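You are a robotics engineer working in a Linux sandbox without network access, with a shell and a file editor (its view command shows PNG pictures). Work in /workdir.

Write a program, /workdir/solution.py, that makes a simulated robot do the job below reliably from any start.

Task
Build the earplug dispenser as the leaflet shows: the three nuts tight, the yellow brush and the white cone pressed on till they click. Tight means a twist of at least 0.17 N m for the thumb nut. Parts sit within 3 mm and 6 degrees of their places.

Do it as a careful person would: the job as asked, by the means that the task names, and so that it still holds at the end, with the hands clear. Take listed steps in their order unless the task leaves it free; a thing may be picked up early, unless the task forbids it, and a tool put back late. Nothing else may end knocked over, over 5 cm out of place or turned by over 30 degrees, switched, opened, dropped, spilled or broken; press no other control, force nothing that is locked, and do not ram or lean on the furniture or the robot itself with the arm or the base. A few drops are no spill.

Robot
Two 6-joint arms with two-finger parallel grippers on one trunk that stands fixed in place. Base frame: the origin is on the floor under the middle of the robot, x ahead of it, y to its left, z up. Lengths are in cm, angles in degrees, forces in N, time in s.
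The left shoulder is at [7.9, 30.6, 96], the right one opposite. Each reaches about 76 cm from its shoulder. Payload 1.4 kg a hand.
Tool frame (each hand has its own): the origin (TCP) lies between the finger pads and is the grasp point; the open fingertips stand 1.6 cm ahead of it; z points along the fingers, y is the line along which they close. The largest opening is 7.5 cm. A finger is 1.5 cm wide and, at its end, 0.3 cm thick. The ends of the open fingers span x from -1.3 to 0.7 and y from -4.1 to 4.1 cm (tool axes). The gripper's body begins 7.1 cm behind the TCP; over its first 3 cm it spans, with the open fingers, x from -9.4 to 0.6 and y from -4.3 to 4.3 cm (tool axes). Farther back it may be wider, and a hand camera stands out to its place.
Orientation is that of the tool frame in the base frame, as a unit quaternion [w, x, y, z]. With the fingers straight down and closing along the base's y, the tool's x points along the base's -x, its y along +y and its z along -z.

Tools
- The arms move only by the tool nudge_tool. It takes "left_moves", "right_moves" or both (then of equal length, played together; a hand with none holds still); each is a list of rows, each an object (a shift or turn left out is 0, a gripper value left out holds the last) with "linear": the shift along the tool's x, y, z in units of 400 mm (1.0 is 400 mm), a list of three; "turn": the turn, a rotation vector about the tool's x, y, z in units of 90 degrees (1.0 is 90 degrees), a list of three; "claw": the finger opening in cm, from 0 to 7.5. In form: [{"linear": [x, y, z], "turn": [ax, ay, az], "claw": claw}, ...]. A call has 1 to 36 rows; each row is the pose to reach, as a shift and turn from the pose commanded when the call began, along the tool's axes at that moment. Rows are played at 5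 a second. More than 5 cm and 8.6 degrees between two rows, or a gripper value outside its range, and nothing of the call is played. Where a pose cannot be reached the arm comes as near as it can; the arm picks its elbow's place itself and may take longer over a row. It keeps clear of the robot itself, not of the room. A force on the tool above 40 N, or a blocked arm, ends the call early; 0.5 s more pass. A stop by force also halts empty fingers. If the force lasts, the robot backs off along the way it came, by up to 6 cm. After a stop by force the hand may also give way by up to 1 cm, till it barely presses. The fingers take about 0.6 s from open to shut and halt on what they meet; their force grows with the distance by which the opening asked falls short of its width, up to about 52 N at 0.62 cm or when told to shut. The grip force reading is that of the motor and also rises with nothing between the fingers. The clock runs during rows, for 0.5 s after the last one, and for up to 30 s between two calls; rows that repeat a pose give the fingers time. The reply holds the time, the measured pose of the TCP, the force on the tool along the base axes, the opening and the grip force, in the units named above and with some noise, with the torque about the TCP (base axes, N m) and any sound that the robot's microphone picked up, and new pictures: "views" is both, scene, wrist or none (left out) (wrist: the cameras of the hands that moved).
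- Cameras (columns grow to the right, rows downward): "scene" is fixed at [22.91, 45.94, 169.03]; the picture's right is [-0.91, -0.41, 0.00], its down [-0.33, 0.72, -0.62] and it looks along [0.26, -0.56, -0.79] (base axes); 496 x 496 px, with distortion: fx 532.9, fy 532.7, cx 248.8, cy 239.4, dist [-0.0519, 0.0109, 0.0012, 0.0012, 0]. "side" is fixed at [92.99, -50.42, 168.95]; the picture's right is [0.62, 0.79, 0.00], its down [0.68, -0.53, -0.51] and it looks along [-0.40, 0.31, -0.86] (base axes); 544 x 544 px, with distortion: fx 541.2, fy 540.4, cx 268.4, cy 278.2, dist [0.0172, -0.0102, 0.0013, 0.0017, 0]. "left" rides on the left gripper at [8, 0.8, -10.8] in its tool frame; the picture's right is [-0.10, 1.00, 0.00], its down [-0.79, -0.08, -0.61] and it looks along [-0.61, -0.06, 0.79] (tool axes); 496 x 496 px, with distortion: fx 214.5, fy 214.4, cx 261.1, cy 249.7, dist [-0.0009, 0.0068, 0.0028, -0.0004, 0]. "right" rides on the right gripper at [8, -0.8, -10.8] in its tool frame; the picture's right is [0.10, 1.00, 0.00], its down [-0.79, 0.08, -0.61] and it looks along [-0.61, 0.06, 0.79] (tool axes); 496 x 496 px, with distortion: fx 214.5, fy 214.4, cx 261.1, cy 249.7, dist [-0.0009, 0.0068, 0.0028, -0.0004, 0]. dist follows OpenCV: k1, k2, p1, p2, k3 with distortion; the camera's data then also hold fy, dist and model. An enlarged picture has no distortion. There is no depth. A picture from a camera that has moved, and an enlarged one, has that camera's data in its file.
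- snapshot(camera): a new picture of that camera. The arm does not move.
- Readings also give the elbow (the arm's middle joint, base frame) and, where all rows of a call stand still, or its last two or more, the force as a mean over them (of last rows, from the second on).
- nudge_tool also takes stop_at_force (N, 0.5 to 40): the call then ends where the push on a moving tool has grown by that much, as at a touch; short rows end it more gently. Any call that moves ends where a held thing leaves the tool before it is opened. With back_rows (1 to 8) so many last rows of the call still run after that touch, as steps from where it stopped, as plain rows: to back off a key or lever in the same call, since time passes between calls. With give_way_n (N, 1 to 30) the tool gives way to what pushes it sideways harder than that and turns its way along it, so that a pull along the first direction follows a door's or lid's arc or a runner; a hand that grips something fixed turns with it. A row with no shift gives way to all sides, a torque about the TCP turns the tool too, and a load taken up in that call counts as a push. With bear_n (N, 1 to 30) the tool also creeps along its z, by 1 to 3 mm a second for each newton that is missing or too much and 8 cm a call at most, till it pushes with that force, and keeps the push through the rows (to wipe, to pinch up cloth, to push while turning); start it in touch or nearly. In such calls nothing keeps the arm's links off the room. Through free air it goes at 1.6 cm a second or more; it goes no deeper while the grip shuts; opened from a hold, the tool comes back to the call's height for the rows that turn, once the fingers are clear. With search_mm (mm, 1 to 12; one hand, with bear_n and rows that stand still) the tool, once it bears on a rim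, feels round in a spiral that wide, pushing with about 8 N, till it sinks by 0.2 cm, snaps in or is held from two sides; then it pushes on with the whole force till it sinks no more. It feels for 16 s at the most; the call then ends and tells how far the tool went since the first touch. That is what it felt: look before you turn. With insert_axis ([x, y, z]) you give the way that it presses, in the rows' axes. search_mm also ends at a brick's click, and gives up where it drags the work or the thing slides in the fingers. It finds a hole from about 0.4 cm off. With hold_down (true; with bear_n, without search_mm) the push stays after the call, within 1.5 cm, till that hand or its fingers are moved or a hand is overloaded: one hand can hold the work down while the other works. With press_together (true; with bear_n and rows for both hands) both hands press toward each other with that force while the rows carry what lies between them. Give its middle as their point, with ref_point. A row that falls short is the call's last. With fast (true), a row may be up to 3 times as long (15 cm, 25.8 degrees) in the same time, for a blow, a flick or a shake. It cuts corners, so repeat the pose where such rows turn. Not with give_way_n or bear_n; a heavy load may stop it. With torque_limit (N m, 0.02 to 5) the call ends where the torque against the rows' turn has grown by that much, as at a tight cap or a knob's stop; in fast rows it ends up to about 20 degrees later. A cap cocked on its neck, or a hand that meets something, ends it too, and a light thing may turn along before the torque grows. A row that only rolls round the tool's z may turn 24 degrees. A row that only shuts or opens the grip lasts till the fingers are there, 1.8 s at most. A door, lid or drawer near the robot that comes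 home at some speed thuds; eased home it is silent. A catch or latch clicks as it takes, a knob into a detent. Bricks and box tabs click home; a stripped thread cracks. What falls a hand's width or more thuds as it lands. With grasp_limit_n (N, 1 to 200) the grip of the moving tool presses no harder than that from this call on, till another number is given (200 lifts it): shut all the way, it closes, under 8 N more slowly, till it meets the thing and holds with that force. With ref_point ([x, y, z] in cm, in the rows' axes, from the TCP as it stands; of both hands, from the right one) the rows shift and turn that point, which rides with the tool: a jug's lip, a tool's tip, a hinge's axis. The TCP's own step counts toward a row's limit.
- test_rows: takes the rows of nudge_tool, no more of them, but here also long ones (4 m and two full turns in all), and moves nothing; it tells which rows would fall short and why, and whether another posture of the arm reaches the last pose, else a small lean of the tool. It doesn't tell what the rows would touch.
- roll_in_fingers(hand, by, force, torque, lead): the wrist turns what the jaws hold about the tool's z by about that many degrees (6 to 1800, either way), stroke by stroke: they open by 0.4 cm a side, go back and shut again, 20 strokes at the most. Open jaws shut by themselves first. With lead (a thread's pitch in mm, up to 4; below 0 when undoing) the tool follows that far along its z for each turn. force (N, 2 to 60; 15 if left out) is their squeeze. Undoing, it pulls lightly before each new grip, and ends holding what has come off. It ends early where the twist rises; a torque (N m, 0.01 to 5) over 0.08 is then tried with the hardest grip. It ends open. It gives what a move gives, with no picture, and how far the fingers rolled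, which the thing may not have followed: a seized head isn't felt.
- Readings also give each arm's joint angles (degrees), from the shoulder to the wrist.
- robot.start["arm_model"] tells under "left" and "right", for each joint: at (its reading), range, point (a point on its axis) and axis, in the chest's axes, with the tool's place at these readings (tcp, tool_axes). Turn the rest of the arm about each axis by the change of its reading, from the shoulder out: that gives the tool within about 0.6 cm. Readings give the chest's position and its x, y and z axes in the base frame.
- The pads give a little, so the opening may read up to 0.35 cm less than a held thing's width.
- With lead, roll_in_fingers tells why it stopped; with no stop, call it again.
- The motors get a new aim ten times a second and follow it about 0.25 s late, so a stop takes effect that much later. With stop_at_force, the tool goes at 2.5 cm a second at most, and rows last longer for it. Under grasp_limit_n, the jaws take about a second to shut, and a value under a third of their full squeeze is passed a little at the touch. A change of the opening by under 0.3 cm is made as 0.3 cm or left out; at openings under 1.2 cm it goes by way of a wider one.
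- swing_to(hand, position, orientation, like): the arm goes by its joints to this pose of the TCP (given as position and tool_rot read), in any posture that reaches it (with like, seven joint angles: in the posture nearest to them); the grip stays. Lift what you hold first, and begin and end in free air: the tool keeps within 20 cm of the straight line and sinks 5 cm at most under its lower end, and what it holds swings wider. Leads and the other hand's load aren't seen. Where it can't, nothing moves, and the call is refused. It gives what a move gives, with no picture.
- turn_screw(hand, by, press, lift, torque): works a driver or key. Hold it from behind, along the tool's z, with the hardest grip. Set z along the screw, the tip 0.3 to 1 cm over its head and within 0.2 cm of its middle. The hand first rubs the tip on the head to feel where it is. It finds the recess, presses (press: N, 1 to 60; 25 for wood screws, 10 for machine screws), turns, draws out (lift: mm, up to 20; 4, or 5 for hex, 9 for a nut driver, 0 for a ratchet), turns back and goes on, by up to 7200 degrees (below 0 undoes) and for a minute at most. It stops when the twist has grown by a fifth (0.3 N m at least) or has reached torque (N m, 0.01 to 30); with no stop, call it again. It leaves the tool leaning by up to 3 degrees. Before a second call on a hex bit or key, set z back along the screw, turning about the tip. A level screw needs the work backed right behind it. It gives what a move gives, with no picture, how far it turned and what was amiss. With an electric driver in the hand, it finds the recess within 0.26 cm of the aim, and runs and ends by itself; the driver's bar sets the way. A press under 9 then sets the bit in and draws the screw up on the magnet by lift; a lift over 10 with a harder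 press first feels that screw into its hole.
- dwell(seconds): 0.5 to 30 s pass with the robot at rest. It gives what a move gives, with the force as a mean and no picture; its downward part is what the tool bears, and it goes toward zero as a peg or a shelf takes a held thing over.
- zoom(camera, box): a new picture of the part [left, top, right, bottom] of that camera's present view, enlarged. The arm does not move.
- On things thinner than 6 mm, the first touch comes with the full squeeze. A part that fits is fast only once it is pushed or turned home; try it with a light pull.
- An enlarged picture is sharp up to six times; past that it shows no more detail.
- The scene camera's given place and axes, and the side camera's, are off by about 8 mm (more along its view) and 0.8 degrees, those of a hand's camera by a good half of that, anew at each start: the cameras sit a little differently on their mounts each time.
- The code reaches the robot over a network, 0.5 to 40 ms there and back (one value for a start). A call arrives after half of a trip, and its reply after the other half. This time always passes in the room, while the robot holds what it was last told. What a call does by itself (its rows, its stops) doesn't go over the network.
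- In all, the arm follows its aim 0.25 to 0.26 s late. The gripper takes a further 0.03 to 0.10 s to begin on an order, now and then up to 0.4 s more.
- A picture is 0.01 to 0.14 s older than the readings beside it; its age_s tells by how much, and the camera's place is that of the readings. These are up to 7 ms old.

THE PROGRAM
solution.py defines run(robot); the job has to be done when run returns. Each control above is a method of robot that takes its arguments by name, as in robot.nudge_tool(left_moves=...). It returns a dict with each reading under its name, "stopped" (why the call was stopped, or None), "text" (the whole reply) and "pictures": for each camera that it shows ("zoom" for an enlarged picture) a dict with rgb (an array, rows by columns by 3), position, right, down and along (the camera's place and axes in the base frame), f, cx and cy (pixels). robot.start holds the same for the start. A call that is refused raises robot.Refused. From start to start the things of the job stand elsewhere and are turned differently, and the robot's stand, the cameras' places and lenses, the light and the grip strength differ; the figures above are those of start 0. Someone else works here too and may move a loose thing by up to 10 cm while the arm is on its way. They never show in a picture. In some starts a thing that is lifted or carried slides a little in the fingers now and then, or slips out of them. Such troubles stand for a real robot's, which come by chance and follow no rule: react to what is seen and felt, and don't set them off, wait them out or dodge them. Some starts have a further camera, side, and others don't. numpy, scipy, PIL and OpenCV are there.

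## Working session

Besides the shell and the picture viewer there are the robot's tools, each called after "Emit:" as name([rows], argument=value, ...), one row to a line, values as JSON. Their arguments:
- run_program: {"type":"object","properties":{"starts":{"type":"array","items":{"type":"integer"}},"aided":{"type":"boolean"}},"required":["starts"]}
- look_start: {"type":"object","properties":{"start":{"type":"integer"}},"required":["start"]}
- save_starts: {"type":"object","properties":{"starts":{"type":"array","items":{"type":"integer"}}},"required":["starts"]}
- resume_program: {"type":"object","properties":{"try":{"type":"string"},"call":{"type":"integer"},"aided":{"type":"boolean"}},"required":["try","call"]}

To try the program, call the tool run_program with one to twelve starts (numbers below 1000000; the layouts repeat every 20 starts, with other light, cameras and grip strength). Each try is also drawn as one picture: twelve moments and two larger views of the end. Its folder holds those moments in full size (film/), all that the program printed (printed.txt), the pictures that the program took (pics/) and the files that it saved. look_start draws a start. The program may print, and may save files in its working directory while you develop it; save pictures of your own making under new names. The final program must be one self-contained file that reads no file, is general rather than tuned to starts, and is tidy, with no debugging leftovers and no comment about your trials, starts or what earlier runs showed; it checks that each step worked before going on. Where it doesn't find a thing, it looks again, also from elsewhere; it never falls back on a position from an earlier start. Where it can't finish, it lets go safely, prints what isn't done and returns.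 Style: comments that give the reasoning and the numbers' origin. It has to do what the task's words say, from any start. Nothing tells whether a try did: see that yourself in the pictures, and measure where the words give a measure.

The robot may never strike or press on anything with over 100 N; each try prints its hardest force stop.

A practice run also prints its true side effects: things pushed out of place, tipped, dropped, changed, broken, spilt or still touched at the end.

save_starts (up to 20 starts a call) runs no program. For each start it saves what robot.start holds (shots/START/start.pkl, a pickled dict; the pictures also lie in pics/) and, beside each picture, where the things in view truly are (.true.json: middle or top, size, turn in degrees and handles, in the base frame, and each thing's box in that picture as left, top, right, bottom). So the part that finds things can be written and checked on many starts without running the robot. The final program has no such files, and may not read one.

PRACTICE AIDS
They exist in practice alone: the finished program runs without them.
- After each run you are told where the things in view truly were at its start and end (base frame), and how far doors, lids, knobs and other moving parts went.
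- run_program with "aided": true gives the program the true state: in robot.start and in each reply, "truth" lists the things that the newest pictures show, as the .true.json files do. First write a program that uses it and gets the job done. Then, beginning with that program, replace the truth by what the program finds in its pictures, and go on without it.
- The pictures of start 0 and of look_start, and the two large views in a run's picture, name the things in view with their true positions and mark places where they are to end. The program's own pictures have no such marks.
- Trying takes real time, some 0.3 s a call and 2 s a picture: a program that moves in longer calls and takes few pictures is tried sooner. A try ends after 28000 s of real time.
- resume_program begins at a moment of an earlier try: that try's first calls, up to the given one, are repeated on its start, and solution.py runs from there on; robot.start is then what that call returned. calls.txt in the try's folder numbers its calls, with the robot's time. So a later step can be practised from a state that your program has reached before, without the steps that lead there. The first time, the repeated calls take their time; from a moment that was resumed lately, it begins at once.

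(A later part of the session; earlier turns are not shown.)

```bash
cd /workdir; cat src/d_arm.py
```

```text
# ---------------------------------------------------------------- the arms
# Lengths are those of robot.start["arm_model"]. Poses are reckoned from the shoulder: the
# first joint's axis at the height of the second.

SHOULDERS = {"left": np.array([6.0, 30.0, 96.0]), "right": np.array([6.0, -30.0, 96.0])}
LINKS = [((0, 0, 0), 2), ((2, 0, 0), 1), ((0, 0, 26.4), 1), ((24.5, 0, 6), 1), ((7.4, 0, 0), 2), ((0, 0, 0), 0)]
FLANGE = pose((16.63, 0, -4.4), [[0, 0, 1], [0, 1, 0], [-1, 0, 0]])
UPPER_ARM, FOREARM = 26.4, np.hypot(24.5, 6)
STRETCH = 51.0  # shoulder to wrist with the elbow still bent by 18 degrees
LOW, HIGH = np.array([-140, -80, -70, -84, -85, -115]), np.array([140, 110, 80, 84, 85, 115])
STIFFNESS = np.radians([80, 80, 80, 10, 10, 10])  # N m for each degree that a joint trails its aim
LANDING = np.array([0.1, 0.25, 0.45, 0.3, 0.13, 0.12])  # degrees by which a joint that moves misses its goal


def chain(q):
    """The tool's pose, and a point on each joint's axis and that axis."""
    T, points, axes = np.eye(4), [], []
    for (offset, axis), a in zip(LINKS, q):
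        T = T @ pose(offset, rot(np.eye(3)[axis] * a))
        points.append(T[:3, 3])
        axes.append(T[:3, axis])
    return T @ FLANGE, np.array(points), np.array(axes)


def forward(q):
    return chain(q)[0]


def inverse(T):
    """Joint angles for one tool pose or many, and by how many cm each lies out of reach."""
    R = T[..., :3, :3]
    x, y, z = np.moveaxis(T[..., :3, 3] - 16.63 * R[..., 2] - 4.4 * R[..., 0], -1, 0)
    q1 = np.arctan2(y, x)
    c, s = np.cos(q1)[..., None], np.sin(q1)[..., None]
    ahead, across = c * R[..., 0, :] + s * R[..., 1, :], c * R[..., 1, :] - s * R[..., 0, :]
    pitch = np.arctan2(-R[..., 2, 2], ahead[..., 2])
    q5, q6 = np.arcsin(across[..., 2].clip(-1, 1)), np.arctan2(across[..., 0], across[..., 1])
    u, v = np.hypot(x, y) - 2 - 7.4 * np.cos(pitch), z + 7.4 * np.sin(pitch)
    span = np.hypot(u, v).clip(5, STRETCH)
    upper = np.arctan2(v, u) + np.arccos((UPPER_ARM ** 2 + span ** 2 - FOREARM ** 2) / (2 * UPPER_ARM * span))
    fore = np.arctan2(v, u) - np.arccos((FOREARM ** 2 + span ** 2 - UPPER_ARM ** 2) / (2 * FOREARM * span))
    q2 = np.pi / 2 - upper
    q3 = np.arctan2(6, 24.5) - fore - q2
    return np.degrees(np.stack([q1, q2, q3, pitch - q2 - q3, q5, q6], -1)), np.hypot(u, v) - STRETCH


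def weight_torques(q):
    """N m at each joint from the arm's own weight, with rough masses (kg) for its links."""
    _, p, axes = chain(q)
    masses = [(1, 1.5, (p[1] + p[2]) / 2), (2, 1.0, (p[2] + p[3]) / 2), (3, 0.85, p[4]), (5, 0.7, p[4] + 8 * axes[5])]
    return sum((np.arange(6) <= link) * (np.cross(at - p, -0.0981 * mass * UP) * axes).sum(1)
               for link, mass, at in masses)


def friction(q):
    """Degrees by which each joint trails its aim as it slides. Measured; it grows with the load."""
    return (0.6, 0.65, 1.1, 1.0, 1.08, 0.84) + np.abs(weight_torques(q)) * (0, 0.125, 0, 0.3, 0.4, 0)


def droop(q):
    """Degrees by which each joint hangs under its aim besides."""
    return weight_torques(q) * (0, 0.028, 0.035, 0.2, 0.5, 0)


def attitude(azimuth, tilt, roll=0.0):
    """The tool's axes with the fingers tilted from straight down toward an azimuth."""
    return rot(UP * azimuth) @ rot((0, 180 - tilt, 0)) @ rot(UP * roll)


def camera_seat(side):
    """A hand camera's nominal pose in the tool frame."""
    y = 0.8 if side == "left" else -0.8
    along = unit((-0.6093, -0.075 * y, 0.7907))
    right = unit(np.cross(along, UP))
    return pose((8, y, -10.8), np.c_[right, np.cross(along, right), along])


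# One finger, as fitted to the hand cameras' pictures: its cross-sections from the tip to the root.
FINGER = [[(0.5, 0, 1.6), (-0.61, 0, 1.6), (0.44, 0.305, 1.6), (0.487, 0, 0.175), (-1.92, 0, 0.175)],
          [(0.477, 0.068, -0.865), (-2.875, 0.068, -0.865), (0.436, 0.687, -0.865)],
          [(0.436, 0.347, -5.29), (-6.935, 0.347, -5.29), (0.436, 2.5, -5.29)]]
PALM = Shape(box((-9.4, 0.8), (-7, 7), (-10, -5.3), 5), box((-9, 0), (-4.5, 4.5), (-24, -10), 5))
PAD = np.array([-0.1, 0, 0.9])  # the middle of the pads' flat ends


def fingers(opening):
    return Shape(*[Hull((np.array(a + b) + (0, opening / 2, 0)) * (1, side, 1), step=0.15)
                   for side in (-1, 1) for a, b in zip(FINGER, FINGER[1:])])


# What the readings don't tell about an arm, learnt from its camera by a Kalman filter: the
# shoulder's pose, each joint's zero, the camera's seat, each joint's sag for a N m, half its
# play, and a remainder that only holds near the present posture.
STAND, ZERO, SEAT, SAG, PLAY, LOCAL = [slice(k, k + 6) for k in range(0, 36, 6)]
LOCAL_SPREAD = np.array([0.08, 0.06, 0.08, 0.12, 0.12, 0.12])
FIRST_GUESS = np.r_[np.zeros(18), 0, 0.07, 0.07, 0, 0, 0, 0.25, 0, 0, 0, 0.1, 0.1, np.zeros(6)]
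FIRST_SPREAD = np.r_[2.5, 2.5, 1, 0.5, 0.5, 2, 1, 1, 1, 2.5, 2.5, 2.5, [0.4] * 3, [0.3] * 3,
                     0, 0.05, 0.05, 0.3, 0.3, 0, 0.12, 0, 0, 0.05, 0.1, 0.1, LOCAL_SPREAD]


class Trouble(Exception):
    """A step did not go as it should."""


class Gone(Trouble):
    """A part is not where it was thought to be."""


class Arm:
    """One arm. Its motors are at q, by the readings; its links are at self.angles."""

    def __init__(self, robot, side, floor):
        self.robot, self.side = robot, side
        self.guess = floor @ pose(SHOULDERS[side])
        self.state, self.spread = FIRST_GUESS.copy(), np.diag(FIRST_SPREAD ** 2)
        self.q = self.aim = self.motor_angles(robot.start)
        self.flank = np.zeros(6)  # -1 to 1: on which side of its play each joint lies
        self.drag, self.bias = np.zeros((2, 6))  # what the last landings add to friction and droop
        self.camera_seat = camera_seat(side)
        self.lens = robot.start["pictures"][side]
        self.held = None  # the part in the fingers
        self.clicked = False  # whether a clip was heard to go home
        self.grip = self.taken = None  # its pose in the tool frame: now, and when it was taken
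        self.read(robot.start)
        self.synchronise()

    def motor_angles(self, reply):
        """The joint readings are rounded to 0.1 degree; the tool's and the elbow's places refine them."""
        q = np.array(reply[self.side + "_joint angles"])[[0, 1, 3, 4, 5, 6]] - (0, 0, 90, 0, 90, 0)
        q *= (1, 1, 1, 1, -1, 1) if self.side == "right" else (-1, 1, 1, 1, 1, -1)
        T, points, axes = chain(q)
        rows, misses = [np.eye(6) / 0.035], [np.zeros(6)]
        for name, point, joints, noise in (("_position", T[:3, 3], 6, 0.012), ("_elbow", points[2], 2, 0.02)):
            rows.append(np.radians(np.cross(axes, point - points)).T * (np.arange(6) < joints) / noise)
            misses.append((reply[self.side + name] - SHOULDERS[self.side] - point) / noise)
        return q + np.linalg.lstsq(np.vstack(rows), np.concatenate(misses), rcond=None)[0]

    def read(self, reply, way=()):
        q = self.motor_angles(reply)
        for step in np.diff([self.q, *way, q], axis=0):
            self.flank = np.clip(self.flank + step / np.maximum(self.state[PLAY], 0.08), -1, 1)
        self.bias = self.bias * np.exp(-norm(q - self.q) / 60)
        keep = np.ones(36)
        keep[LOCAL] = np.exp(-norm(q - self.q) / 40 - 0.15 * np.minimum(np.abs(q - self.q), 1))
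        self.state, self.spread = self.state * keep, self.spread * np.outer(keep, keep)
        self.spread[LOCAL, LOCAL] += np.diag(LOCAL_SPREAD ** 2 * (1 - keep[LOCAL] ** 2))
        self.q, self.reply, self.opening = q, reply, reply[self.side + "_gripper_width"]
        if self.held:
            self.held.T = self.hand @ self.grip

    def synchronise(self):
        """Make the commanded pose a known one again: swing_to sets it exactly."""
        T = forward(self.q)
        x, y, z, w = Rotation.from_matrix(T[:3, :3]).as_quat()
        self.aim = self.q
        self.read(self.robot.swing_to(hand=self.side, position=(T[:3, 3] + SHOULDERS[self.side]).tolist(),
                                      orientation=[w, x, y, z], like=self.reply[self.side + "_joint angles"]))

    def error(self, q):
        """Link angles less motor angles, in the middle of the play."""
        return self.state[ZERO] + self.state[LOCAL] + self.state[SAG] * weight_torques(q)

    @property
    def shoulder(self):
        return moved(self.guess, *self.state[STAND].reshape(2, 3))

    @property
    def seat(self):
        return moved(self.camera_seat, *self.state[SEAT].reshape(2, 3))

    @property
    def angles(self):
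        return self.q + self.error(self.q) - self.state[PLAY] * self.flank

    @property
    def hand(self):
        return self.shoulder @ forward(self.angles)

    def solve(self, hand):
        return inverse(inv(self.shoulder) @ hand)

    def rates(self, angles, point=None):
        """The hand's shift (at a point; the TCP if none) and turn for a degree of each joint."""
        T, points, axes = chain(angles)
        shoulder = self.shoulder
        point = apply(shoulder, T[:3, 3]) if point is None else point
        axes = axes @ shoulder[:3, :3].T
        return np.r_[np.radians(np.cross(axes, point - apply(shoulder, points))).T, axes.T]

    def camera_rates(self):
        """How the camera's pose depends on the filter's state."""
        hand = self.hand
        eye = apply(hand, self.seat[:3, 3])
        joints, stand = self.rates(self.angles, eye), np.eye(6)
        stand[:3, 3:] = np.radians(np.cross(np.eye(3), eye - self.shoulder[:3, 3])).T
        return np.hstack([stand, joints, np.kron(np.eye(2), hand[:3, :3]), joints * weight_torques(self.q),
                          -joints * self.flank, joints])

    def learn(self, rates, free):
        """Take over what a fit found about a pose whose prior came from this filter."""
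        gain = self.spread @ rates.T @ free.stiffness
        self.state = self.state + gain @ difference(free.T, free.start)
        self.spread = self.spread - gain @ (inv(free.stiffness) - free.spread) @ gain.T

    def camera(self):
        hand = self.hand
        return Camera(hand @ self.seat, [Body("fingers", fingers(self.opening), hand), Body("palm", PALM, hand)])

    def picture(self, camera, left, top, size):
        box = [float(left), float(top), float(left + size), float(top + size)]
        return View(self.robot.zoom(camera=self.side, box=box)["pictures"]["zoom"], camera)

    def close_up(self, camera, points):
        """The most enlarged picture that shows all these points."""
        local, full = apply(inv(camera.T), points), len(self.lens["rgb"])
        pixels = (self.lens["cx"], self.lens["cy"]) + self.lens["f"] * local[:, :2] / local[:, 2:].clip(1)
        low, high = pixels.min(0).clip(0, full), pixels.max(0).clip(0, full)
        size = np.clip((high - low).max() + 24, full / 6, full)
        return self.picture(camera, *((low + high - size) / 2).clip(0, full - size), size)

    def send(self, aims, claws=None, way=(), **options):
        """Play joint aims as rows, one each, with more between them where a row would be too long."""
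        rows, last = [], self.aim
        for aim, claw in zip(aims, np.broadcast_to(claws, len(aims))):
            step = difference(forward(aim), forward(last))
            count = int(max(norm(step[:3]) / 4.8, norm(step[3:]) / 8.3)) + 1
            rows += [(last + (aim - last) * (k + 1) / count, claw) for k in range(count)]
            last = aim
        for some in np.array_split(np.arange(len(rows)), (len(rows) + 35) // 36):
            back, moves = inv(forward(self.aim)), []
            for k in some:
                self.aim, claw = rows[k]
                T = back @ forward(self.aim)
                moves.append({"linear": (T[:3, 3] / 40).tolist(), "turn": (rotvec(T[:3, :3]) / 90).tolist()})
                if claw is not None:
                    moves[-1]["claw"] = float(claw)
            reply = self.robot.nudge_tool(**{self.side + "_moves": moves}, **options)
            self.clicked |= "snap" in reply["text"] or "click" in reply["text"]
            if reply["stopped"] or "out of reach" in reply["text"]:
                note("STOP", extra(reply))
                self.read(reply)
                self.synchronise()
                break
        else:
            self.read(reply, way)
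        if self.held and not self.clasps(self.held.kind):
            raise Gone(f"the {self.held.name} slipped out of the fingers")
        return reply

    def clasps(self, kind):
        """Whether the opening suits a part of this kind; the pads give by up to 0.35 cm."""
        return max(kind.width - 0.7, kind.width / 3) < self.opening < kind.width + 0.4

    def effort(self, angles, force, torque=(0, 0, 0)):
        """By how many degrees the aims must lead for the pads to exert this force (N) and torque (N m)."""
        rates = self.rates(angles, apply(self.shoulder @ forward(angles), PAD))
        return (np.degrees(force @ rates[:3]) / 100 + torque @ rates[3:]) / STIFFNESS

    def rest(self, q):
        """The aim at which motors at q bear just the weight of the arm and of what it holds."""
        return q - droop(q) - self.bias + self.effort(q, UP * (self.held.kind.weight if self.held else 0))

    def lead(self, path):
        """For links that are to pass these angles: the motors' angles, and aims that lead them by their friction."""
        way, aims, last, flank, motor, idle = [], [], self.angles, self.flank, self.q, np.inf
        for angles in path:
            sense = np.sign(angles - last) * (np.abs(angles - last) > 0.01)
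            flank, idle = np.where(sense, sense, flank), np.where(sense, 0, idle + 1)
            motor = np.where(sense, angles - self.error(angles - self.state[ZERO]) + self.state[PLAY] * flank, motor)
            way.append(motor)
            aims.append(self.rest(motor) + (friction(motor) + self.drag) * flank * (idle < 3))  # it is two rows late
            last = np.where(sense, angles, last)
        return way, aims

    def follow(self, path, claw=None, clear=False):
        """Take the links through these angles, one set a row, and leave the motors at rest.

        If the hand is known to end in clear air, what the joints miss their goals by is learnt from."""
        way, aims = self.lead(path)
        rest = self.rest(way[-1])
        reply = self.send(aims + [aims[-1]] * 2 + [rest], claw, way[:-4])
        if reply["stopped"]:
            raise Trouble(reply["stopped"])
        if clear:
            miss, sense = (self.q - way[-1]).clip(-1, 1), np.sign((aims[-1] - rest).round(1))
            self.drag = (self.drag - 0.15 * sense * miss).clip(-0.4, 0.6)
            self.bias = self.bias + np.where(sense, 0.2, 0.4 * (np.abs(miss) > 0.15)) * miss
        return reply

    def line(self, hand, speed=1.5, claw=None):
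        """Move the hand straight to this pose."""
        step = difference(hand, self.hand)
        shares = np.linspace(0, 1, int(norm(step[:3])) + 2)
        path = self.solve(np.array([moved(self.hand, s * step[:3], s * step[3:]) for s in shares]))[0]
        return self.follow(paced(path.clip(LOW, HIGH), speed), claw)

    def settle(self, goal, point, weights, tries=10):
        """Trim the hand toward a goal till the weighted miss, at a point of the tool frame, is under 1.

        A joint that is left alone stays put, so each trim moves only those that help more than they scatter."""
        for left in range(tries, -1, -1):
            at = apply(self.hand, point)
            miss = weights @ np.r_[apply(goal, point) - at, difference(goal, self.hand)[3:]]
            if norm(miss) < 1 + 0.08 * (tries - left) or not left:
                note("settle", tries - left, norm(miss))
                return norm(miss)
            rates, trims = weights @ self.rates(self.angles, at), []
            for joints in list(product((0, 1), repeat=6))[1:]:
                J = rates * joints
                step = np.linalg.solve(J.T @ J + 0.02 * np.eye(6), J.T @ miss)
                trims.append((norm(miss - J @ step) ** 2 + 0.4 * norm(J * LANDING) ** 2, step))
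            self.follow([self.angles + min(trims, key=lambda trim: trim[0])[1]], clear=True)

    def claw(self, opening, rows=3, **options):
        return self.send([self.aim] * rows, opening, **options)


def paced(path, speed=3.5, gentle=0.3):
    """Sets of joint angles along a path, a row apart: up to speed cm a row, gently at both ends."""
    path = np.array(path)
    steps = [difference(forward(b), forward(a)) for a, b in zip(path, path[1:])]
    marks = np.cumsum([0] + [max(norm(s[:3]), norm(s[3:]) / 2, 1e-6) for s in steps])
    half, step = [0.0], gentle
    while half[-1] < marks[-1] / 2:
        half.append(half[-1] + step)
        step = min(step * 1.8, speed)
    half = np.array(half) * marks[-1] / 2 / half[-1]
    stops = np.r_[half[1:], marks[-1] - half[-2::-1]]
    return np.stack([np.interp(stops, marks, column) for column in path.T], 1)
```

```bash
cd /workdir; cat src/e_find.py
```

```text
# ---------------------------------------------------------------- finding the board

def find_board(views, bodies, height):
    """The world frame, as the robot's base frame has it, from the colours of the board and its big parts."""
    xs, ys = np.arange(*BOARD_X, 0.5) + 0.25, np.arange(*BOARD_Y, 0.5) + 0.25
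    cells = np.stack(np.meshgrid(xs, ys, 0.3), -1)[:, :, 0]
    plan = np.zeros(cells.shape, np.float32) + COLOURS["board"]
    for body in bodies:
        if body.name in COLOURS:
            plan[body.distance(cells.reshape(-1, 3)).reshape(cells.shape[:2]) < 0.15] = COLOURS[body.name]

    def features(rgb):
        r, g, b = np.log(cv2.GaussianBlur(rgb.astype(np.float32), (0, 0), 2) + 10).transpose(2, 0, 1)
        return np.dstack([g / 2, r - g, g - b])

    plane = np.stack(np.meshgrid(np.arange(5, 100, 0.5), np.arange(-85, 85, 0.5), height), -1)[:, :, 0]
    found = []
    for yaw in range(-15, 16, 3):
        turned = pose(R=rot(UP * yaw))
        scores = sum(maximum_filter(cv2.matchTemplate(features(sample(v.rgb, v.project(apply(turned, plane))[0])),
                                                      features(plan), cv2.TM_CCOEFF_NORMED), 3).clip(0) ** 2 for v in views)
        row, column = np.unravel_index(scores.argmax(), scores.shape)
        found.append((scores.max(), turned @ pose(plane[row, column] - (xs[0], ys[0], 0))))
    return max(found, key=lambda pair: pair[0])


# ---------------------------------------------------------------- finding loose parts
# Very many poses are scored at once against all views: by edges where the part would have
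# them, and by its colour. The best are shaken, scored again and at last fitted.

_heights = np.linspace(-1, 1, 160)
SIGHTS = np.array([heading(137.508 * k) * np.sqrt(1 - z * z) + UP * z for k, z in enumerate(_heights)], np.float32)
LIKELY, CERTAIN = 0.28, 0.42  # scores; shadows and stray edges seldom reach the first
SEARCHED_X, SEARCHED_Y = (-24.5, 16), (-56, 56)


@lru_cache(None)
def templates(kind):
    """About the part's middle: points and tangents of its edges as seen along each of SIGHTS; points inside it.

    Half of the points run the way most edges do and half across, so that a pair of lines can't pass for a part."""
    rng, count, edges = np.random.default_rng(0), 24 if kind.size < 3 else 48, []
    for sight in SIGHTS:
        rows = seen_edges(kind.middle + 40 * sight, Part(kind, np.eye(4)))
        runs = unit(np.cross(rows[:, 1], sight))
        along = np.abs(runs @ np.linalg.eigh(runs.T @ runs)[1][:, -1]) > 0.75
        edges.append(np.concatenate([half[np.linspace(0, len(half) - 1, count).astype(int)]
                                     for half in (rows[along], rows[~along])]))
    edges = np.array(edges)
    inner = rng.uniform(kind.shape.points.min(0), kind.shape.points.max(0), (2000, 3))
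    inner = spaced(inner[kind.shape.distance(inner) < -0.1], 12)
    return [a.astype(np.float32) for a in (edges[:, :, 0] - kind.middle, edges[:, :, 1], inner - kind.middle)]


def tints(rgb):
    """Brightness, redness and yellowness, as logarithms."""
    r, g, b = np.moveaxis(np.log(rgb + np.float32(6)), -1, 0)
    return np.stack([g, r - g, g - b], -1)


def lookup(image, pixels, *layer):
    return image[(*layer, pixels[..., 1].astype(int).clip(0, image.shape[-2] - 1),
                  pixels[..., 0].astype(int).clip(0, image.shape[-1] - 1))]


def wood_tint(view):
    """The board's tint in a wide view. Colours are reckoned against it, which takes out the light and the camera."""
    pixels = view.project(np.array(list(product((-18.5, -16, -13.5, -11.5, 9.5), range(-36, 37, 2), [0]))))[0]
    u, v = pixels[view.inside(pixels)].astype(int).T
    return np.median(tints(view.rgb[v, u] if len(u) else np.array([COLOURS["board"]])), 0).astype(np.float32)


def likeness(tint, kind):
    """From 0 to 1: how well each tint suits a kind."""
    beyond = np.maximum(kind.colour[:, 0] - tint, tint - kind.colour[:, 1]).clip(0) / np.float32([0.25, 0.08, 0.15])
    return np.exp(-(beyond ** 2).sum(-1))


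class Scan:
    """A view made ready for the search: its tints, what the hand leaves open, and the edges that nothing known accounts for."""

    def __init__(self, view, distance, wood, known):
        self.view, self.scale = view, view.f / distance  # pixels for a cm
        self.tint = tints(cv2.resize(view.rgb, None, fx=0.5, fy=0.5, interpolation=cv2.INTER_AREA)) - wood
        self.open = np.zeros(view.size[::-1] // 8, np.uint8)
        self.open[2:-2, 2:-2] = 1
        for body in view.camera.blockers:
            for solid in body.shape.solids:
                pixels, depth = view.project(apply(body.T, solid.table[:, 0]))
                if (depth > 1).any():
                    cv2.fillConvexPoly(self.open, cv2.convexHull((pixels[depth > 1] / 8).astype(np.int32)), 0)
        # Parts stand on the pegs, whose edges then lie too near their own.
        _, pixels, normals, depth = map(np.concatenate, zip(*[
            drawn(view, body.T, seen_edges(view.camera.T[:3, 3], body, known))
            for body in known if body.shape is not PEGS]))
        run = normals[:, ::-1] * (1, -1) * (0.3 * view.f / depth)[:, None]
        strokes = ((np.stack([pixels - run, pixels + run], 1) + 0.5) / 2).astype(np.int32)
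        for k, layer in enumerate(view.sharp_edges):
            cv2.polylines(layer, strokes[(direction_bins(normals) - k + 1) % 8 < 3], False, 0, 2)


class Hunt:
    """The search for one kind of part in some scans."""

    def __init__(self, kind, scans, known):
        self.kind, self.scans, self.known = kind, scans, known
        self.colour = {scan: likeness(scan.tint, kind) for scan in scans}

    def resting(self, places, rotations):
        """The places, raised or lowered till the part touches the ground."""
        corners = (self.kind.corners - self.kind.middle) @ rotations.transpose(0, 2, 1)
        return np.c_[places[:, :2], (ground(corners + places[:, None]) - corners[..., 2]).max(1)]

    def evidence(self, places, rotations, slack):
        """From 0 to 1: how well edges, which may be off by slack cm, and how well colour bear each pose out."""
        points, tangents, inner = templates(self.kind)
        sums = np.zeros((4, len(places)))
        for scan in self.scans:
            view, back = scan.view, inv(scan.view.camera.T)
            seen = np.flatnonzero(lookup(scan.open, view.project(places)[0] / 8))
            if not len(seen):
                continue
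            f, centre = np.float32(view.f), (view.centre + 0.5).astype(np.float32)
            shrink = 2 * int(np.clip(round(slack * scan.scale / 1.7), 1, 8))
            p = apply(back, places[seen]).astype(np.float32)[:, None]
            R = (back[:3, :3] @ rotations[seen]).astype(np.float32)
            sight = ((p @ R)[:, 0] @ SIGHTS.T).argmin(1)
            R = np.ascontiguousarray(R.transpose(0, 2, 1))
            X, t, Y = points[sight] @ R + p, tangents[sight] @ R, inner @ R + p
            X = X[..., :2] / X[..., 2:]
            run = t[..., :2] - X * t[..., 2:]
            bins = (np.arctan2(run[..., 0], -run[..., 1]) * np.float32(8 / np.pi) + np.float32(8.5)).astype(int) & 7
            weight = np.minimum(f / 15 / norm(p[:, 0], axis=1), 1.5) ** 2
            found = lookup(view.response(shrink), (centre + f * X) / shrink, bins)
            sums[:2, seen] += weight * found.reshape(len(seen), 2, -1).mean(2).T / 255
            sums[2, seen] += weight * lookup(self.colour[scan], (centre + f * Y[..., :2] / Y[..., 2:]) / 2).mean(1)
            sums[3, seen] += weight
        along, across = sums[:2] / (sums[3] + 0.25)
        return 2 * along * across / (along + across + 1e-9), np.minimum(0.3 + 1.2 * sums[2] / (sums[3] + 1e-9), 1)

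    def guesses(self, cells, step):
        """Batches of poses in which the part could lie, wherever the scans show edges and its colour."""
        kind, blurred = self.kind, {}
        for scan in self.scans:
            blurred[scan] = (cv2.blur(scan.view.response(4).max(0), (int(kind.size * scan.scale / 1.7) | 1,) * 2) > 6,
                             cv2.blur(self.colour[scan], (int(kind.radius * scan.scale / 1.7) | 1,) * 2))
        leans = [t for t in (12, 30, 70) if t < 20 or kind.size < 2]
        for tilt in (*kind.rests, *leans):
            count = max(1, int(2 * np.pi * kind.size * np.sin(np.radians(tilt)) / (1.6 * step)))
            yaws = np.arange(0, 180 if kind.flips and tilt == 90 else 360, 360 / count)
            rotations = np.array([rot(tilt * heading(yaw)) @ rot(UP * spin)
                                  for yaw in yaws for spin in range(0, kind.spins or 1, 8 if kind.keyed else 20)])
            spots = cells
            if tilt in leans:  # it can only lean on the board's edge
                spots = cells[within(cells, BOARD_X, BOARD_Y, kind.size) & ~within(cells, BOARD_X, BOARD_Y)]
            spots = spots + UP * (ground(spots) - ((kind.corners - kind.middle) @ rotations[0, 2]).min())[:, None]
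            sums = np.zeros((3, len(spots)))
            for scan, (busy, colour) in blurred.items():
                pixels = scan.view.project(spots)[0]
                sums += lookup(scan.open, pixels / 8) * np.array(
                    [lookup(busy, pixels / 4), lookup(colour, pixels / 2), np.ones(len(spots))])
            spots = spots[(sums[0] > 0.45 * sums[2]) & (sums[1] > 0.25 * sums[2])]
            for body in self.known:
                if body.shape is not PEGS:
                    spots = spots[body.distance(spots) > 0.25]
            for some in np.array_split(spots, len(spots) * len(rotations) // 3000 + 1):
                batch = np.tile(rotations, (len(some), 1, 1))
                yield tilt, self.resting(np.repeat(some, len(rotations), 0), batch), batch

    def shaken(self, rows, step, leaning):
        """Places, rotations and scores of the best poses near some guesses."""
        kind, rng = self.kind, np.random.default_rng(0)
        places, rotations = rows[:, 1:4], rows[:, 4:].reshape(-1, 3, 3)
        for shake in step * np.array([0.8, 0.6, 0.45, 0.3, 0.2, 0.15]):
            noise = (rng.normal(size=(len(rows), 150, 6)) * shake * (np.arange(150) > 0)[:, None]).reshape(-1, 6)
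            noise[:, 3:5] *= 1 if leaning else 0.1
            rotations = Rotation.from_rotvec(noise[:, 3:] / kind.size).as_matrix() @ np.repeat(rotations, 150, 0)
            places = np.repeat(places, 150, 0) + 0.7 * noise[:, :3]
            floor = self.resting(places, rotations)[:, 2]
            places[:, 2] = places[:, 2].clip(floor - 0.2, floor + (1 if kind is RING else 0.25))
            scores = np.multiply(*self.evidence(places, rotations, max(0.7 * shake, 0.08)))
            if leaning:
                corners = (kind.corners - kind.middle) @ rotations.transpose(0, 2, 1) + places[:, None]
                scores *= within(corners, BOARD_X, BOARD_Y, 0.3).any(1)
            keep = scores.reshape(-1, 150).argmax(1) + 150 * np.arange(len(rows))
            places, rotations = places[keep], rotations[keep]
        return zip(places, rotations, scores[keep])

    def best(self, cells, count):
        """The likeliest parts over these cells of the table, with their scores."""
        kind, tops = self.kind, {}
        step = 0.2 + 0.07 * kind.size
        for tilt, places, rotations in self.guesses(cells, step):
            rows = np.c_[np.multiply(*self.evidence(places, rotations, 0.7 * step)), places, rotations.reshape(-1, 9)]
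            rows, tops[tilt] = np.vstack([rows, *tops.get(tilt, [])]), []
            while len(rows) and len(tops[tilt]) < 2 * count:
                tops[tilt].append(rows[rows[:, 0].argmax()].copy())
                # A second guess close by is kept, as the first may have gone for the part's shadow.
                gaps = norm(rows[:, None, 1:4] - np.array(tops[tilt])[:, 1:4], axis=2)
                rows = rows[(gaps.min(1) > 1.2 * step) & ((gaps < 1.5 * kind.size).sum(1) < 2)]
        found = [guess for tilt, rows in tops.items() if rows
                 for guess in self.shaken(np.array(rows), step, tilt not in kind.rests)]
        found.sort(key=lambda guess: -guess[2])
        return [self.rate(Part(kind, pose(p - R @ kind.middle, R))) for p, R, score in found[:5 * count] if score > 0.08]

    def rate(self, part):
        """Fit a part to the views. Gives its score and the part."""
        pairs = [(scan.view, part) for scan in self.scans if lookup(scan.open, scan.view.project(part.middle)[0] / 8)]
        near = [body for body in self.known if body.distance(part.middle[None])[0] < 3]
        spread = unspun(doubt((0.15, 0.15, 0.08), 4 / part.kind.size), part)
        share = fit(pairs, Free([part], spread, pose(part.middle)), near, (3, 2, 2))
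        edges, colour = self.evidence(part.middle[None], part.T[None, :3, :3], 0.08)
        part.info = (share, edges[0], colour[0], len(pairs))
        return np.sqrt(share * edges[0]) * colour[0], part


def overlap(a, b):
    return (norm(a.middle - b.middle) < max(1.3, 1.5 * min(a.kind.radius, b.kind.radius))
            or any(y.distance(apply(x.T, templates(x.kind)[2] + x.kind.middle)).min() < -0.1 for x, y in ((a, b), (b, a))))


def distinct(offers):
    """Scores and parts, best first, without those that overlap a better one."""
    kept = []
    for score, part in sorted(offers, key=lambda offer: -offer[0]):
        if not any(overlap(part, other) for _, other in kept):
            kept.append((score, part))
    return kept


def find_parts(kinds, scans, known, near=np.zeros(3), radius=np.inf):
    """Scores and parts of these kinds, best first. What is certain is known in the hunt for the next kind."""
    offers = []
    for kind in kinds:
        step = 0.2 + 0.07 * kind.size
        cells = np.stack(np.meshgrid(np.arange(*SEARCHED_X, step), np.arange(*SEARCHED_Y, step), 0), -1).reshape(-1, 3)
        hunt = Hunt(kind, scans, known + [part for score, part in offers if score > CERTAIN])
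        offers = distinct(offers + hunt.best(cells[norm(cells[:, :2] - near[:2], axis=1) < radius], len(kind.places) + 3))
    return offers
```

```bash
cd /workdir; cat src/f_room.py src/g_plan.py
```

```text
# ---------------------------------------------------------------- room for the hand
# Everything stands on the table and is reached from above, so a map of heights tells all:
# a hand that is above it is free, and so is its way straight up.

CELL = 0.125
CORNER = np.array([-32.0, -64.0])
MARGINS = (0.13, 0.38, 1.0)  # kept sideways: the fingers keep one, the rest of the hand the next
CRUISE = 9.0  # long moves pass over the tallest loose part, wherever someone may have put it


@lru_cache(None)
def bare_heights():
    cells = np.stack(np.meshgrid(np.arange(512), np.arange(1024), indexing="ij"), -1) * CELL + CORNER
    x, y = cells[..., 0], cells[..., 1]
    heights = np.where(x < -25.5, -12, ground(cells))
    # Behind the board leans the leaflet; beside it lie other people's things.
    behind = np.where(np.abs(y) < 26, 16.0, 21.0)
    return np.maximum(heights, np.where(x > behind, (3 * (x - behind)).clip(0, 30), -12)).astype(np.float32)


@lru_cache(None)
def skin(shape):
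    """Points all over a shape, nowhere farther apart than the smaller margin."""
    points = [shape.points]
    for solid in shape.solids:
        low, high = solid.table[:, 0].min(0), solid.table[:, 0].max(0)
        grid = np.stack(np.meshgrid(*[np.linspace(a, b, int((b - a) / 0.16) + 2) for a, b in zip(low, high)]), -1)
        grid = grid.reshape(-1, 3)
        points.append(grid[np.abs(solid.distance(grid) + 0.1) < 0.12])
    return np.concatenate(points)


@lru_cache(None)
def finger_points(closed, opened):
    """Points along the edges of the room that the fingers sweep between two openings."""
    # At each z: the x of the slanted edge, and how far the inner and the outer face stand back.
    table = np.array([(-6.6, -9.3, 0.35, 2.5), (-5.3, -9.3, 0.35, 2.5), (-4, -6, 0.27, 2.0), (-0.87, -2.9, 0.07, 0.7),
                      (0.18, -1.95, 0, 0.53), (1.6, -0.65, 0, 0.32)])
    levels = np.r_[np.arange(1.6, -1, -0.4), np.arange(-1.4, -6.7, -0.65)]
    back, inner, outer = [np.interp(levels, table[:, 0], column) for column in table.T[1:]]
    inner, outer = inner + closed / 2, outer + opened / 2
    return np.concatenate([np.c_[0.52 + a * (back - 0.52), side * (inner + b * (outer - inner)), levels] for side in (-1, 1)
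                           for a, b in ((0, 0), (0, 0.5), (0, 1), (0.5, 1), (1, 1), (1, 0.5), (1, 0))])


# The rail, the motors' barrel, the block on it, the camera's bar and the camera.
BODY_POINTS = np.array(
    [*product(np.linspace(-9.4, 0.6, 7), np.linspace(-4.3, 4.3, 6), [-7.1]),
     *product((-9.4, 0.6), np.linspace(-4.3, 4.3, 6), [-9.0]),
     *[3.1 * heading(a) + (-4.4, 0, z) for a in range(0, 360, 45) for z in np.arange(-10.5, -21, -2)],
     *product([-9.2], (-1.2, 1.2), (-10.5, -12)),
     *product(np.arange(0, 8, 1.5), [0], [-11.7]),
     *[(x, y, z) for y in (-1.8, -0.6, 0.6, 1.8) for x, z in ((7.2, -11.3), (8.85, -10.1), (10.35, -12.2))]])


class Relief:
    """The heights of all that stands on the table, spread sideways by each of the margins."""

    def __init__(self, bodies):
        heights = bare_heights().copy()
        for body in bodies:
            if body.shape is not BOARD:
                points = apply(body.T, skin(body.shape))
                np.maximum.at(heights, self.cells(points), points[:, 2])
        self.maps = [cv2.dilate(heights, cv2.getStructuringElement(cv2.MORPH_ELLIPSE, (int(2 * margin / CELL) + 1,) * 2))
                     for margin in MARGINS]

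    @staticmethod
    def cells(points):
        return tuple(((points[..., k] - np.float32(CORNER[k])) / CELL + 0.5).astype(np.int32).clip(0, size - 1)
                     for k, size in enumerate((512, 1024)))

    def depth(self, frames, points, margin=2):
        """By how much each of the frames must rise for these points of it to be free."""
        depths = []
        for some in np.array_split(frames.astype(np.float32), len(frames) // 1000 + 1):
            placed = (some[:, :3, :3] @ points.T.astype(np.float32) + some[:, :3, 3:]).transpose(0, 2, 1)
            depths.append((self.maps[margin][self.cells(placed)] - placed[..., 2]).max(1))
        return np.concatenate(depths)

    def fits(self, hands, width, gap, margin):
        """Which of the hands have room to open by a gap: 1.5 mm under the fingers, 4 mm under the rest."""
        return ((self.depth(hands, finger_points(width, width + gap), margin) < -0.15)
                & (self.depth(hands, BODY_POINTS, margin + 1) < -0.4))

    def route(self, arm, goal, opening):
        """Joint angles from where the arm is to a goal: straight up, over all that is in the way, and down."""
        ends = difference(forward(goal), forward(arm.angles))
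        count = int(norm(ends[:3]) + norm(goal - arm.angles) / 5) + 3
        hands = arm.shoulder @ np.array([forward(q) for q in np.linspace(arm.angles, goal, count)])
        points = [finger_points(*sorted((round(arm.opening, 1), round(opening, 1)))), BODY_POINTS]
        if arm.held:
            points.append(apply(arm.grip, arm.held.shape.points))
        points = np.concatenate(points)
        rise = self.depth(hands, points) + 1.5
        if norm(ends[:2]) > 6 or norm(ends[3:]) > 20:
            rise = np.maximum(rise, CRUISE - (hands[:, 2, :3] @ points.T).min(1) - hands[:, 2, 3])
        apart = np.abs(np.subtract.outer(np.arange(count), np.arange(count)))
        rise = (rise - 0.6 * (apart - 1).clip(0)).max(1).clip(0)
        way = ([moved(hands[0], UP * h) for h in np.arange(0, rise[0], 1.5)]
               + [moved(hand, UP * h) for hand, h in zip(hands, rise)]
               + [moved(hands[-1], UP * h) for h in np.arange(0, rise[-1], 1.5)[::-1]])
        return arm.solve(np.array(way))[0].clip(LOW, HIGH)


# ---------------------------------------------------------------- planning grasps
# The jaws always close across a part's axis. A grasp has to suit both the place where the part
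# lies and the place where it goes; where none does, the part is set down on the board between
# two grasps, which also hands it from one arm to the other. Costs are plain numbers: about 1
# for something that is a little awkward.

REGRASP = 4.0
CONTACTS = [(PAD, 0.0), (np.array([0.15, 0, 1.25]), 0.6), (np.array([-0.3, 0, 1.25]), 0.6)]
ROOMS = [(1.6, 1, 0.0), (0.8, 1, 0.5), (0.4, 0, 2.5)]  # how much wider than a part the jaws open, margin, cost
SPUN = np.array([pose(R=rot(UP * spin)) for spin in range(0, 360, 5)])


@lru_cache(None)
def grasps(kind):
    """Poses of the tool in a part's frame, and the cost of each."""
    points, found = np.r_[finger_points(kind.width + 0.6, kind.width + 0.7), BODY_POINTS], []
    tilts = np.arange(-30, 83, 4) if kind.keyed else np.arange(-180, 180, 4)
    across = pose(R=rot(UP * 90))  # the only way to take the card
    spins = SPUN[:kind.spins // 5] if kind.keyed and kind is not CARD else [across]
    # A wall is taken where it crosses the fingers, which is farther back the flatter they lie.
    contacts = CONTACTS + [(np.array([0.15, 0, z]), 0.6) for z in (0.5, 0.0) if kind is TUBE]
    for tilt, (contact, cost), height, offset in product(tilts, contacts, kind.heights, {kind.offset, -kind.offset}):
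        R = attitude(0, tilt)
        grasp = pose((0, offset, height) - R @ contact, R)
        if kind.shape.distance(apply(across @ grasp, points)).min() > 0.08:
            found += [(spin @ grasp, cost + 0.3 * kind.heights.index(height)) for spin in spins]
    return tuple(map(np.array, zip(*found)))


def aliases(kind, T):
    """The poses in which a part stands as it does at T."""
    same = SPUN[::kind.spins // 5] if kind.keyed else SPUN
    if kind.flips:
        same = np.r_[same, same @ pose(UP * kind.height, rot((180, 0, 0)))]
    return T @ same


def raised(T, height):
    return pose(UP * height) @ T


def strain(arm, hands):
    """The cost of reaching each hand: a stretched arm lands less exactly, and joints need some play left."""
    q, beyond = arm.solve(hands)
    left = np.minimum(q - LOW, HIGH - q).min(-1)
    cost = (((beyond + 7) / 5).clip(0) ** 2 + ((15 - left) / 12).clip(0) ** 2
            + (q[..., 4] / 75) ** 2 + (q[..., 5] / 150) ** 2)
    return np.where((beyond < -0.2) & (left > 2), cost, np.inf)


def hold_costs(arm, kind, options, relief, lift):
    """For each grasp and each of these poses: the cost of holding a part there and of lifting it."""
    hands = options @ grasps(kind)[0][:, None]
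    cost = np.full(hands.shape[:2], np.inf)
    some = hands[..., 2, 2] < 0.1
    cost[some] = strain(arm, hands[some])
    some = np.isfinite(cost)
    cost[some] += np.where(relief.depth(hands[some], BODY_POINTS[-12:], 1) < 0, 0, np.inf)  # the camera rules out most
    some = np.isfinite(cost)
    hands = hands[some]
    cramped = np.full(len(hands), np.inf)
    for gap, margin, price in ROOMS:
        rest = np.isinf(cramped)
        cramped[rest] = np.where(relief.fits(hands[rest], kind.width, gap, margin), price, np.inf)
    cost[some] = (np.maximum(cost[some], strain(arm, raised(hands, lift))) + cramped
                  + 0.6 * (2 + relief.depth(hands, BODY_POINTS)).clip(0, 2))
    return cost


def holds(arm, kind, options, relief, lift=4.0, extra=0.0):
    """For each grasp: the least cost of holding a part at one of these poses, and that pose."""
    cost = hold_costs(arm, kind, options, relief, lift) + extra
    return cost.min(1), options[cost.argmin(1)]


def resting_places(kind, relief, count):
    """Poses on free parts of the board in which a part can be set down."""
    clear = kind.size + 0.6
    cells = np.array([(x, y, 0.0) for x in range(-18, 10) for y in range(-36, 37)])
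    cells = cells[within(cells, BOARD_X, BOARD_Y, -clear)]
    disc = np.array([r * heading(a) for r in np.linspace(0, clear, 6) for a in range(0, 360, 15)])
    cells = cells[relief.depth(poses(cells, np.eye(3)), disc) < 0.05]
    return spaced(cells, count) if len(cells) else []


def picks(arm, part, relief):
    """As holds, where a part lies. A small one may be taken with sloping jaws, which right it as they close."""
    kind, options = part.kind, aliases(part.kind, part.T)
    cost, starts = holds(arm, kind, options, relief)
    if cost.min() > 2 and kind.size < 2.6 and not kind.keyed:
        for slope in (-7, 7, -14, 14, -21, 21):
            lean = pose(UP * kind.heights[0], rot((0, slope, 0))) @ pose(-UP * kind.heights[0])
            other, leaning = holds(arm, kind, options @ lean, relief, extra=(slope / 9) ** 2)
            better = other < cost
            cost[better], starts[better] = other[better], leaning[better]
    return cost, starts


class Leg:
    """One carry: an arm takes a part with the grasp that is best for the pick and for what lies ahead."""

    def __init__(self, arm, part, pick, ahead):
        self.arm, self.part, self.ahead = arm, part, ahead
        k = (pick[0] + ahead[0]).argmin()
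        self.cost, self.grasp = pick[0][k] + ahead[0][k], grasps(part.kind)[0][k]
        self.start, self.goal, self.last = pick[1][k], ahead[1][k].copy(), ahead[2][k]


def plan(bench, parts, place, spoilt=()):
    """The first leg of the cheapest way to bring one of these like parts to its place on the base."""
    kind, relief, place = parts[0].kind, bench.relief(), bench.base.T @ pose(place)
    tools, base = grasps(kind)
    for tool in spoilt:  # a grasp like one that went wrong costs more
        base = base + 1.5 * np.exp(-(norm(tools[:, :3, 2] - tool[:3, 2], axis=1) / 0.2) ** 2)
    goals = np.concatenate([aliases(kind, raised(place, h)) for h in np.unique(np.linspace(0, kind.fall, 4))])
    # For each arm and grasp: the cost of all that is still to do, where the leg ends and whether it is the last.
    ahead = {}
    for arm in bench.arms:
        cost, ends = holds(arm, kind, goals, relief, kind.entry + 1.5, 0.4 * ((goals @ (*kind.middle, 1))[:, 2]
                                                                             - apply(place, kind.middle)[2]))
        if kind in (BRUSH, CONE):  # the steeper the fingers, the less a hard push bends the wrist
            cost += 3 * (1 + tools[:, 2, 2])
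        ahead[arm] = (2 * cost + base, ends, np.ones(len(base), bool))
    ways = [(arm, part, picks(arm, part, room)) for part in parts for room in [bench.relief(part)] for arm in bench.arms]
    stops = []
    for regrasps in range(4):
        best = min((Leg(arm, part, pick, ahead[arm]) for arm, part, pick in ways), key=lambda leg: leg.cost)
        least = min(rest.min() for rest, _, _ in ahead.values()) + min(pick[0].min() for _, _, pick in ways)
        if best.cost <= least + REGRASP * (2 * regrasps + 1) or regrasps == 3:
            return best
        if regrasps < 2:  # upright places first; lying ones only where those don't help
            room = bench.relief(best.part if len(parts) == 1 else None)
            for tilt in kind.rests[1:] if regrasps else [0]:
                yaws = range(0, 180 if kind.flips else 360, 30) if tilt else range(0, kind.spins if kind.keyed else 1, 45)
                for spot, yaw in product(resting_places(kind, room, 12 if tilt or kind.keyed else 20), yaws):
                    R = rot(UP * yaw) @ rot((0, tilt, 0))
                    T = pose(spot - UP * (kind.corners @ R[2]).min(), R)
                    stops.append({arm: holds(arm, kind, aliases(kind, T), room) for arm in bench.arms})
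        values = [REGRASP + min((stop[arm][0] + ahead[arm][0]).min() for arm in bench.arms) for stop in stops]
        for (stop, value), arm in product(zip(stops, values), bench.arms):
            rest, ends, last = ahead[arm]
            total = stop[arm][0] + base + value
            better = total < rest
            rest[better], ends[better], last[better] = total[better], stop[arm][1][better], False


def widest_sweep(arm, T, relief):
    """The worth and the hands of the longest easy stroke that turns a nut at T clockwise."""
    tools, base = grasps(NUT)
    options = (T @ SPUN)[::-1]
    costs, hands = hold_costs(arm, NUT, options, relief, 1.5), options @ tools[:, None]
    some = np.isfinite(costs)
    costs[some] += np.where((relief.depth(hands[some], BODY_POINTS) > -0.8) | (strain(arm, hands[some]) > 2), np.inf, 0)
    # The fingertips cover the nut's head and no more, which keeps them off the collar beside it.
    costs[np.abs(tools[:, 2] @ (0.5, 0, 1.6, 1) - 0.75) > 0.12] = np.inf
    costs = np.tile(costs, 2)
    best = (-np.inf, None)
    for tool, price, row in zip(tools, base, costs):
        for run in np.split(np.arange(len(row)), np.flatnonzero(np.diff(row < 4)) + 1):
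            worth = (1 - row[run] / 6).sum() * (1 - price / 3)
            if worth > best[0]:
                best = (worth, options[run[1:-1] % len(options)] @ tool)
    return best
```

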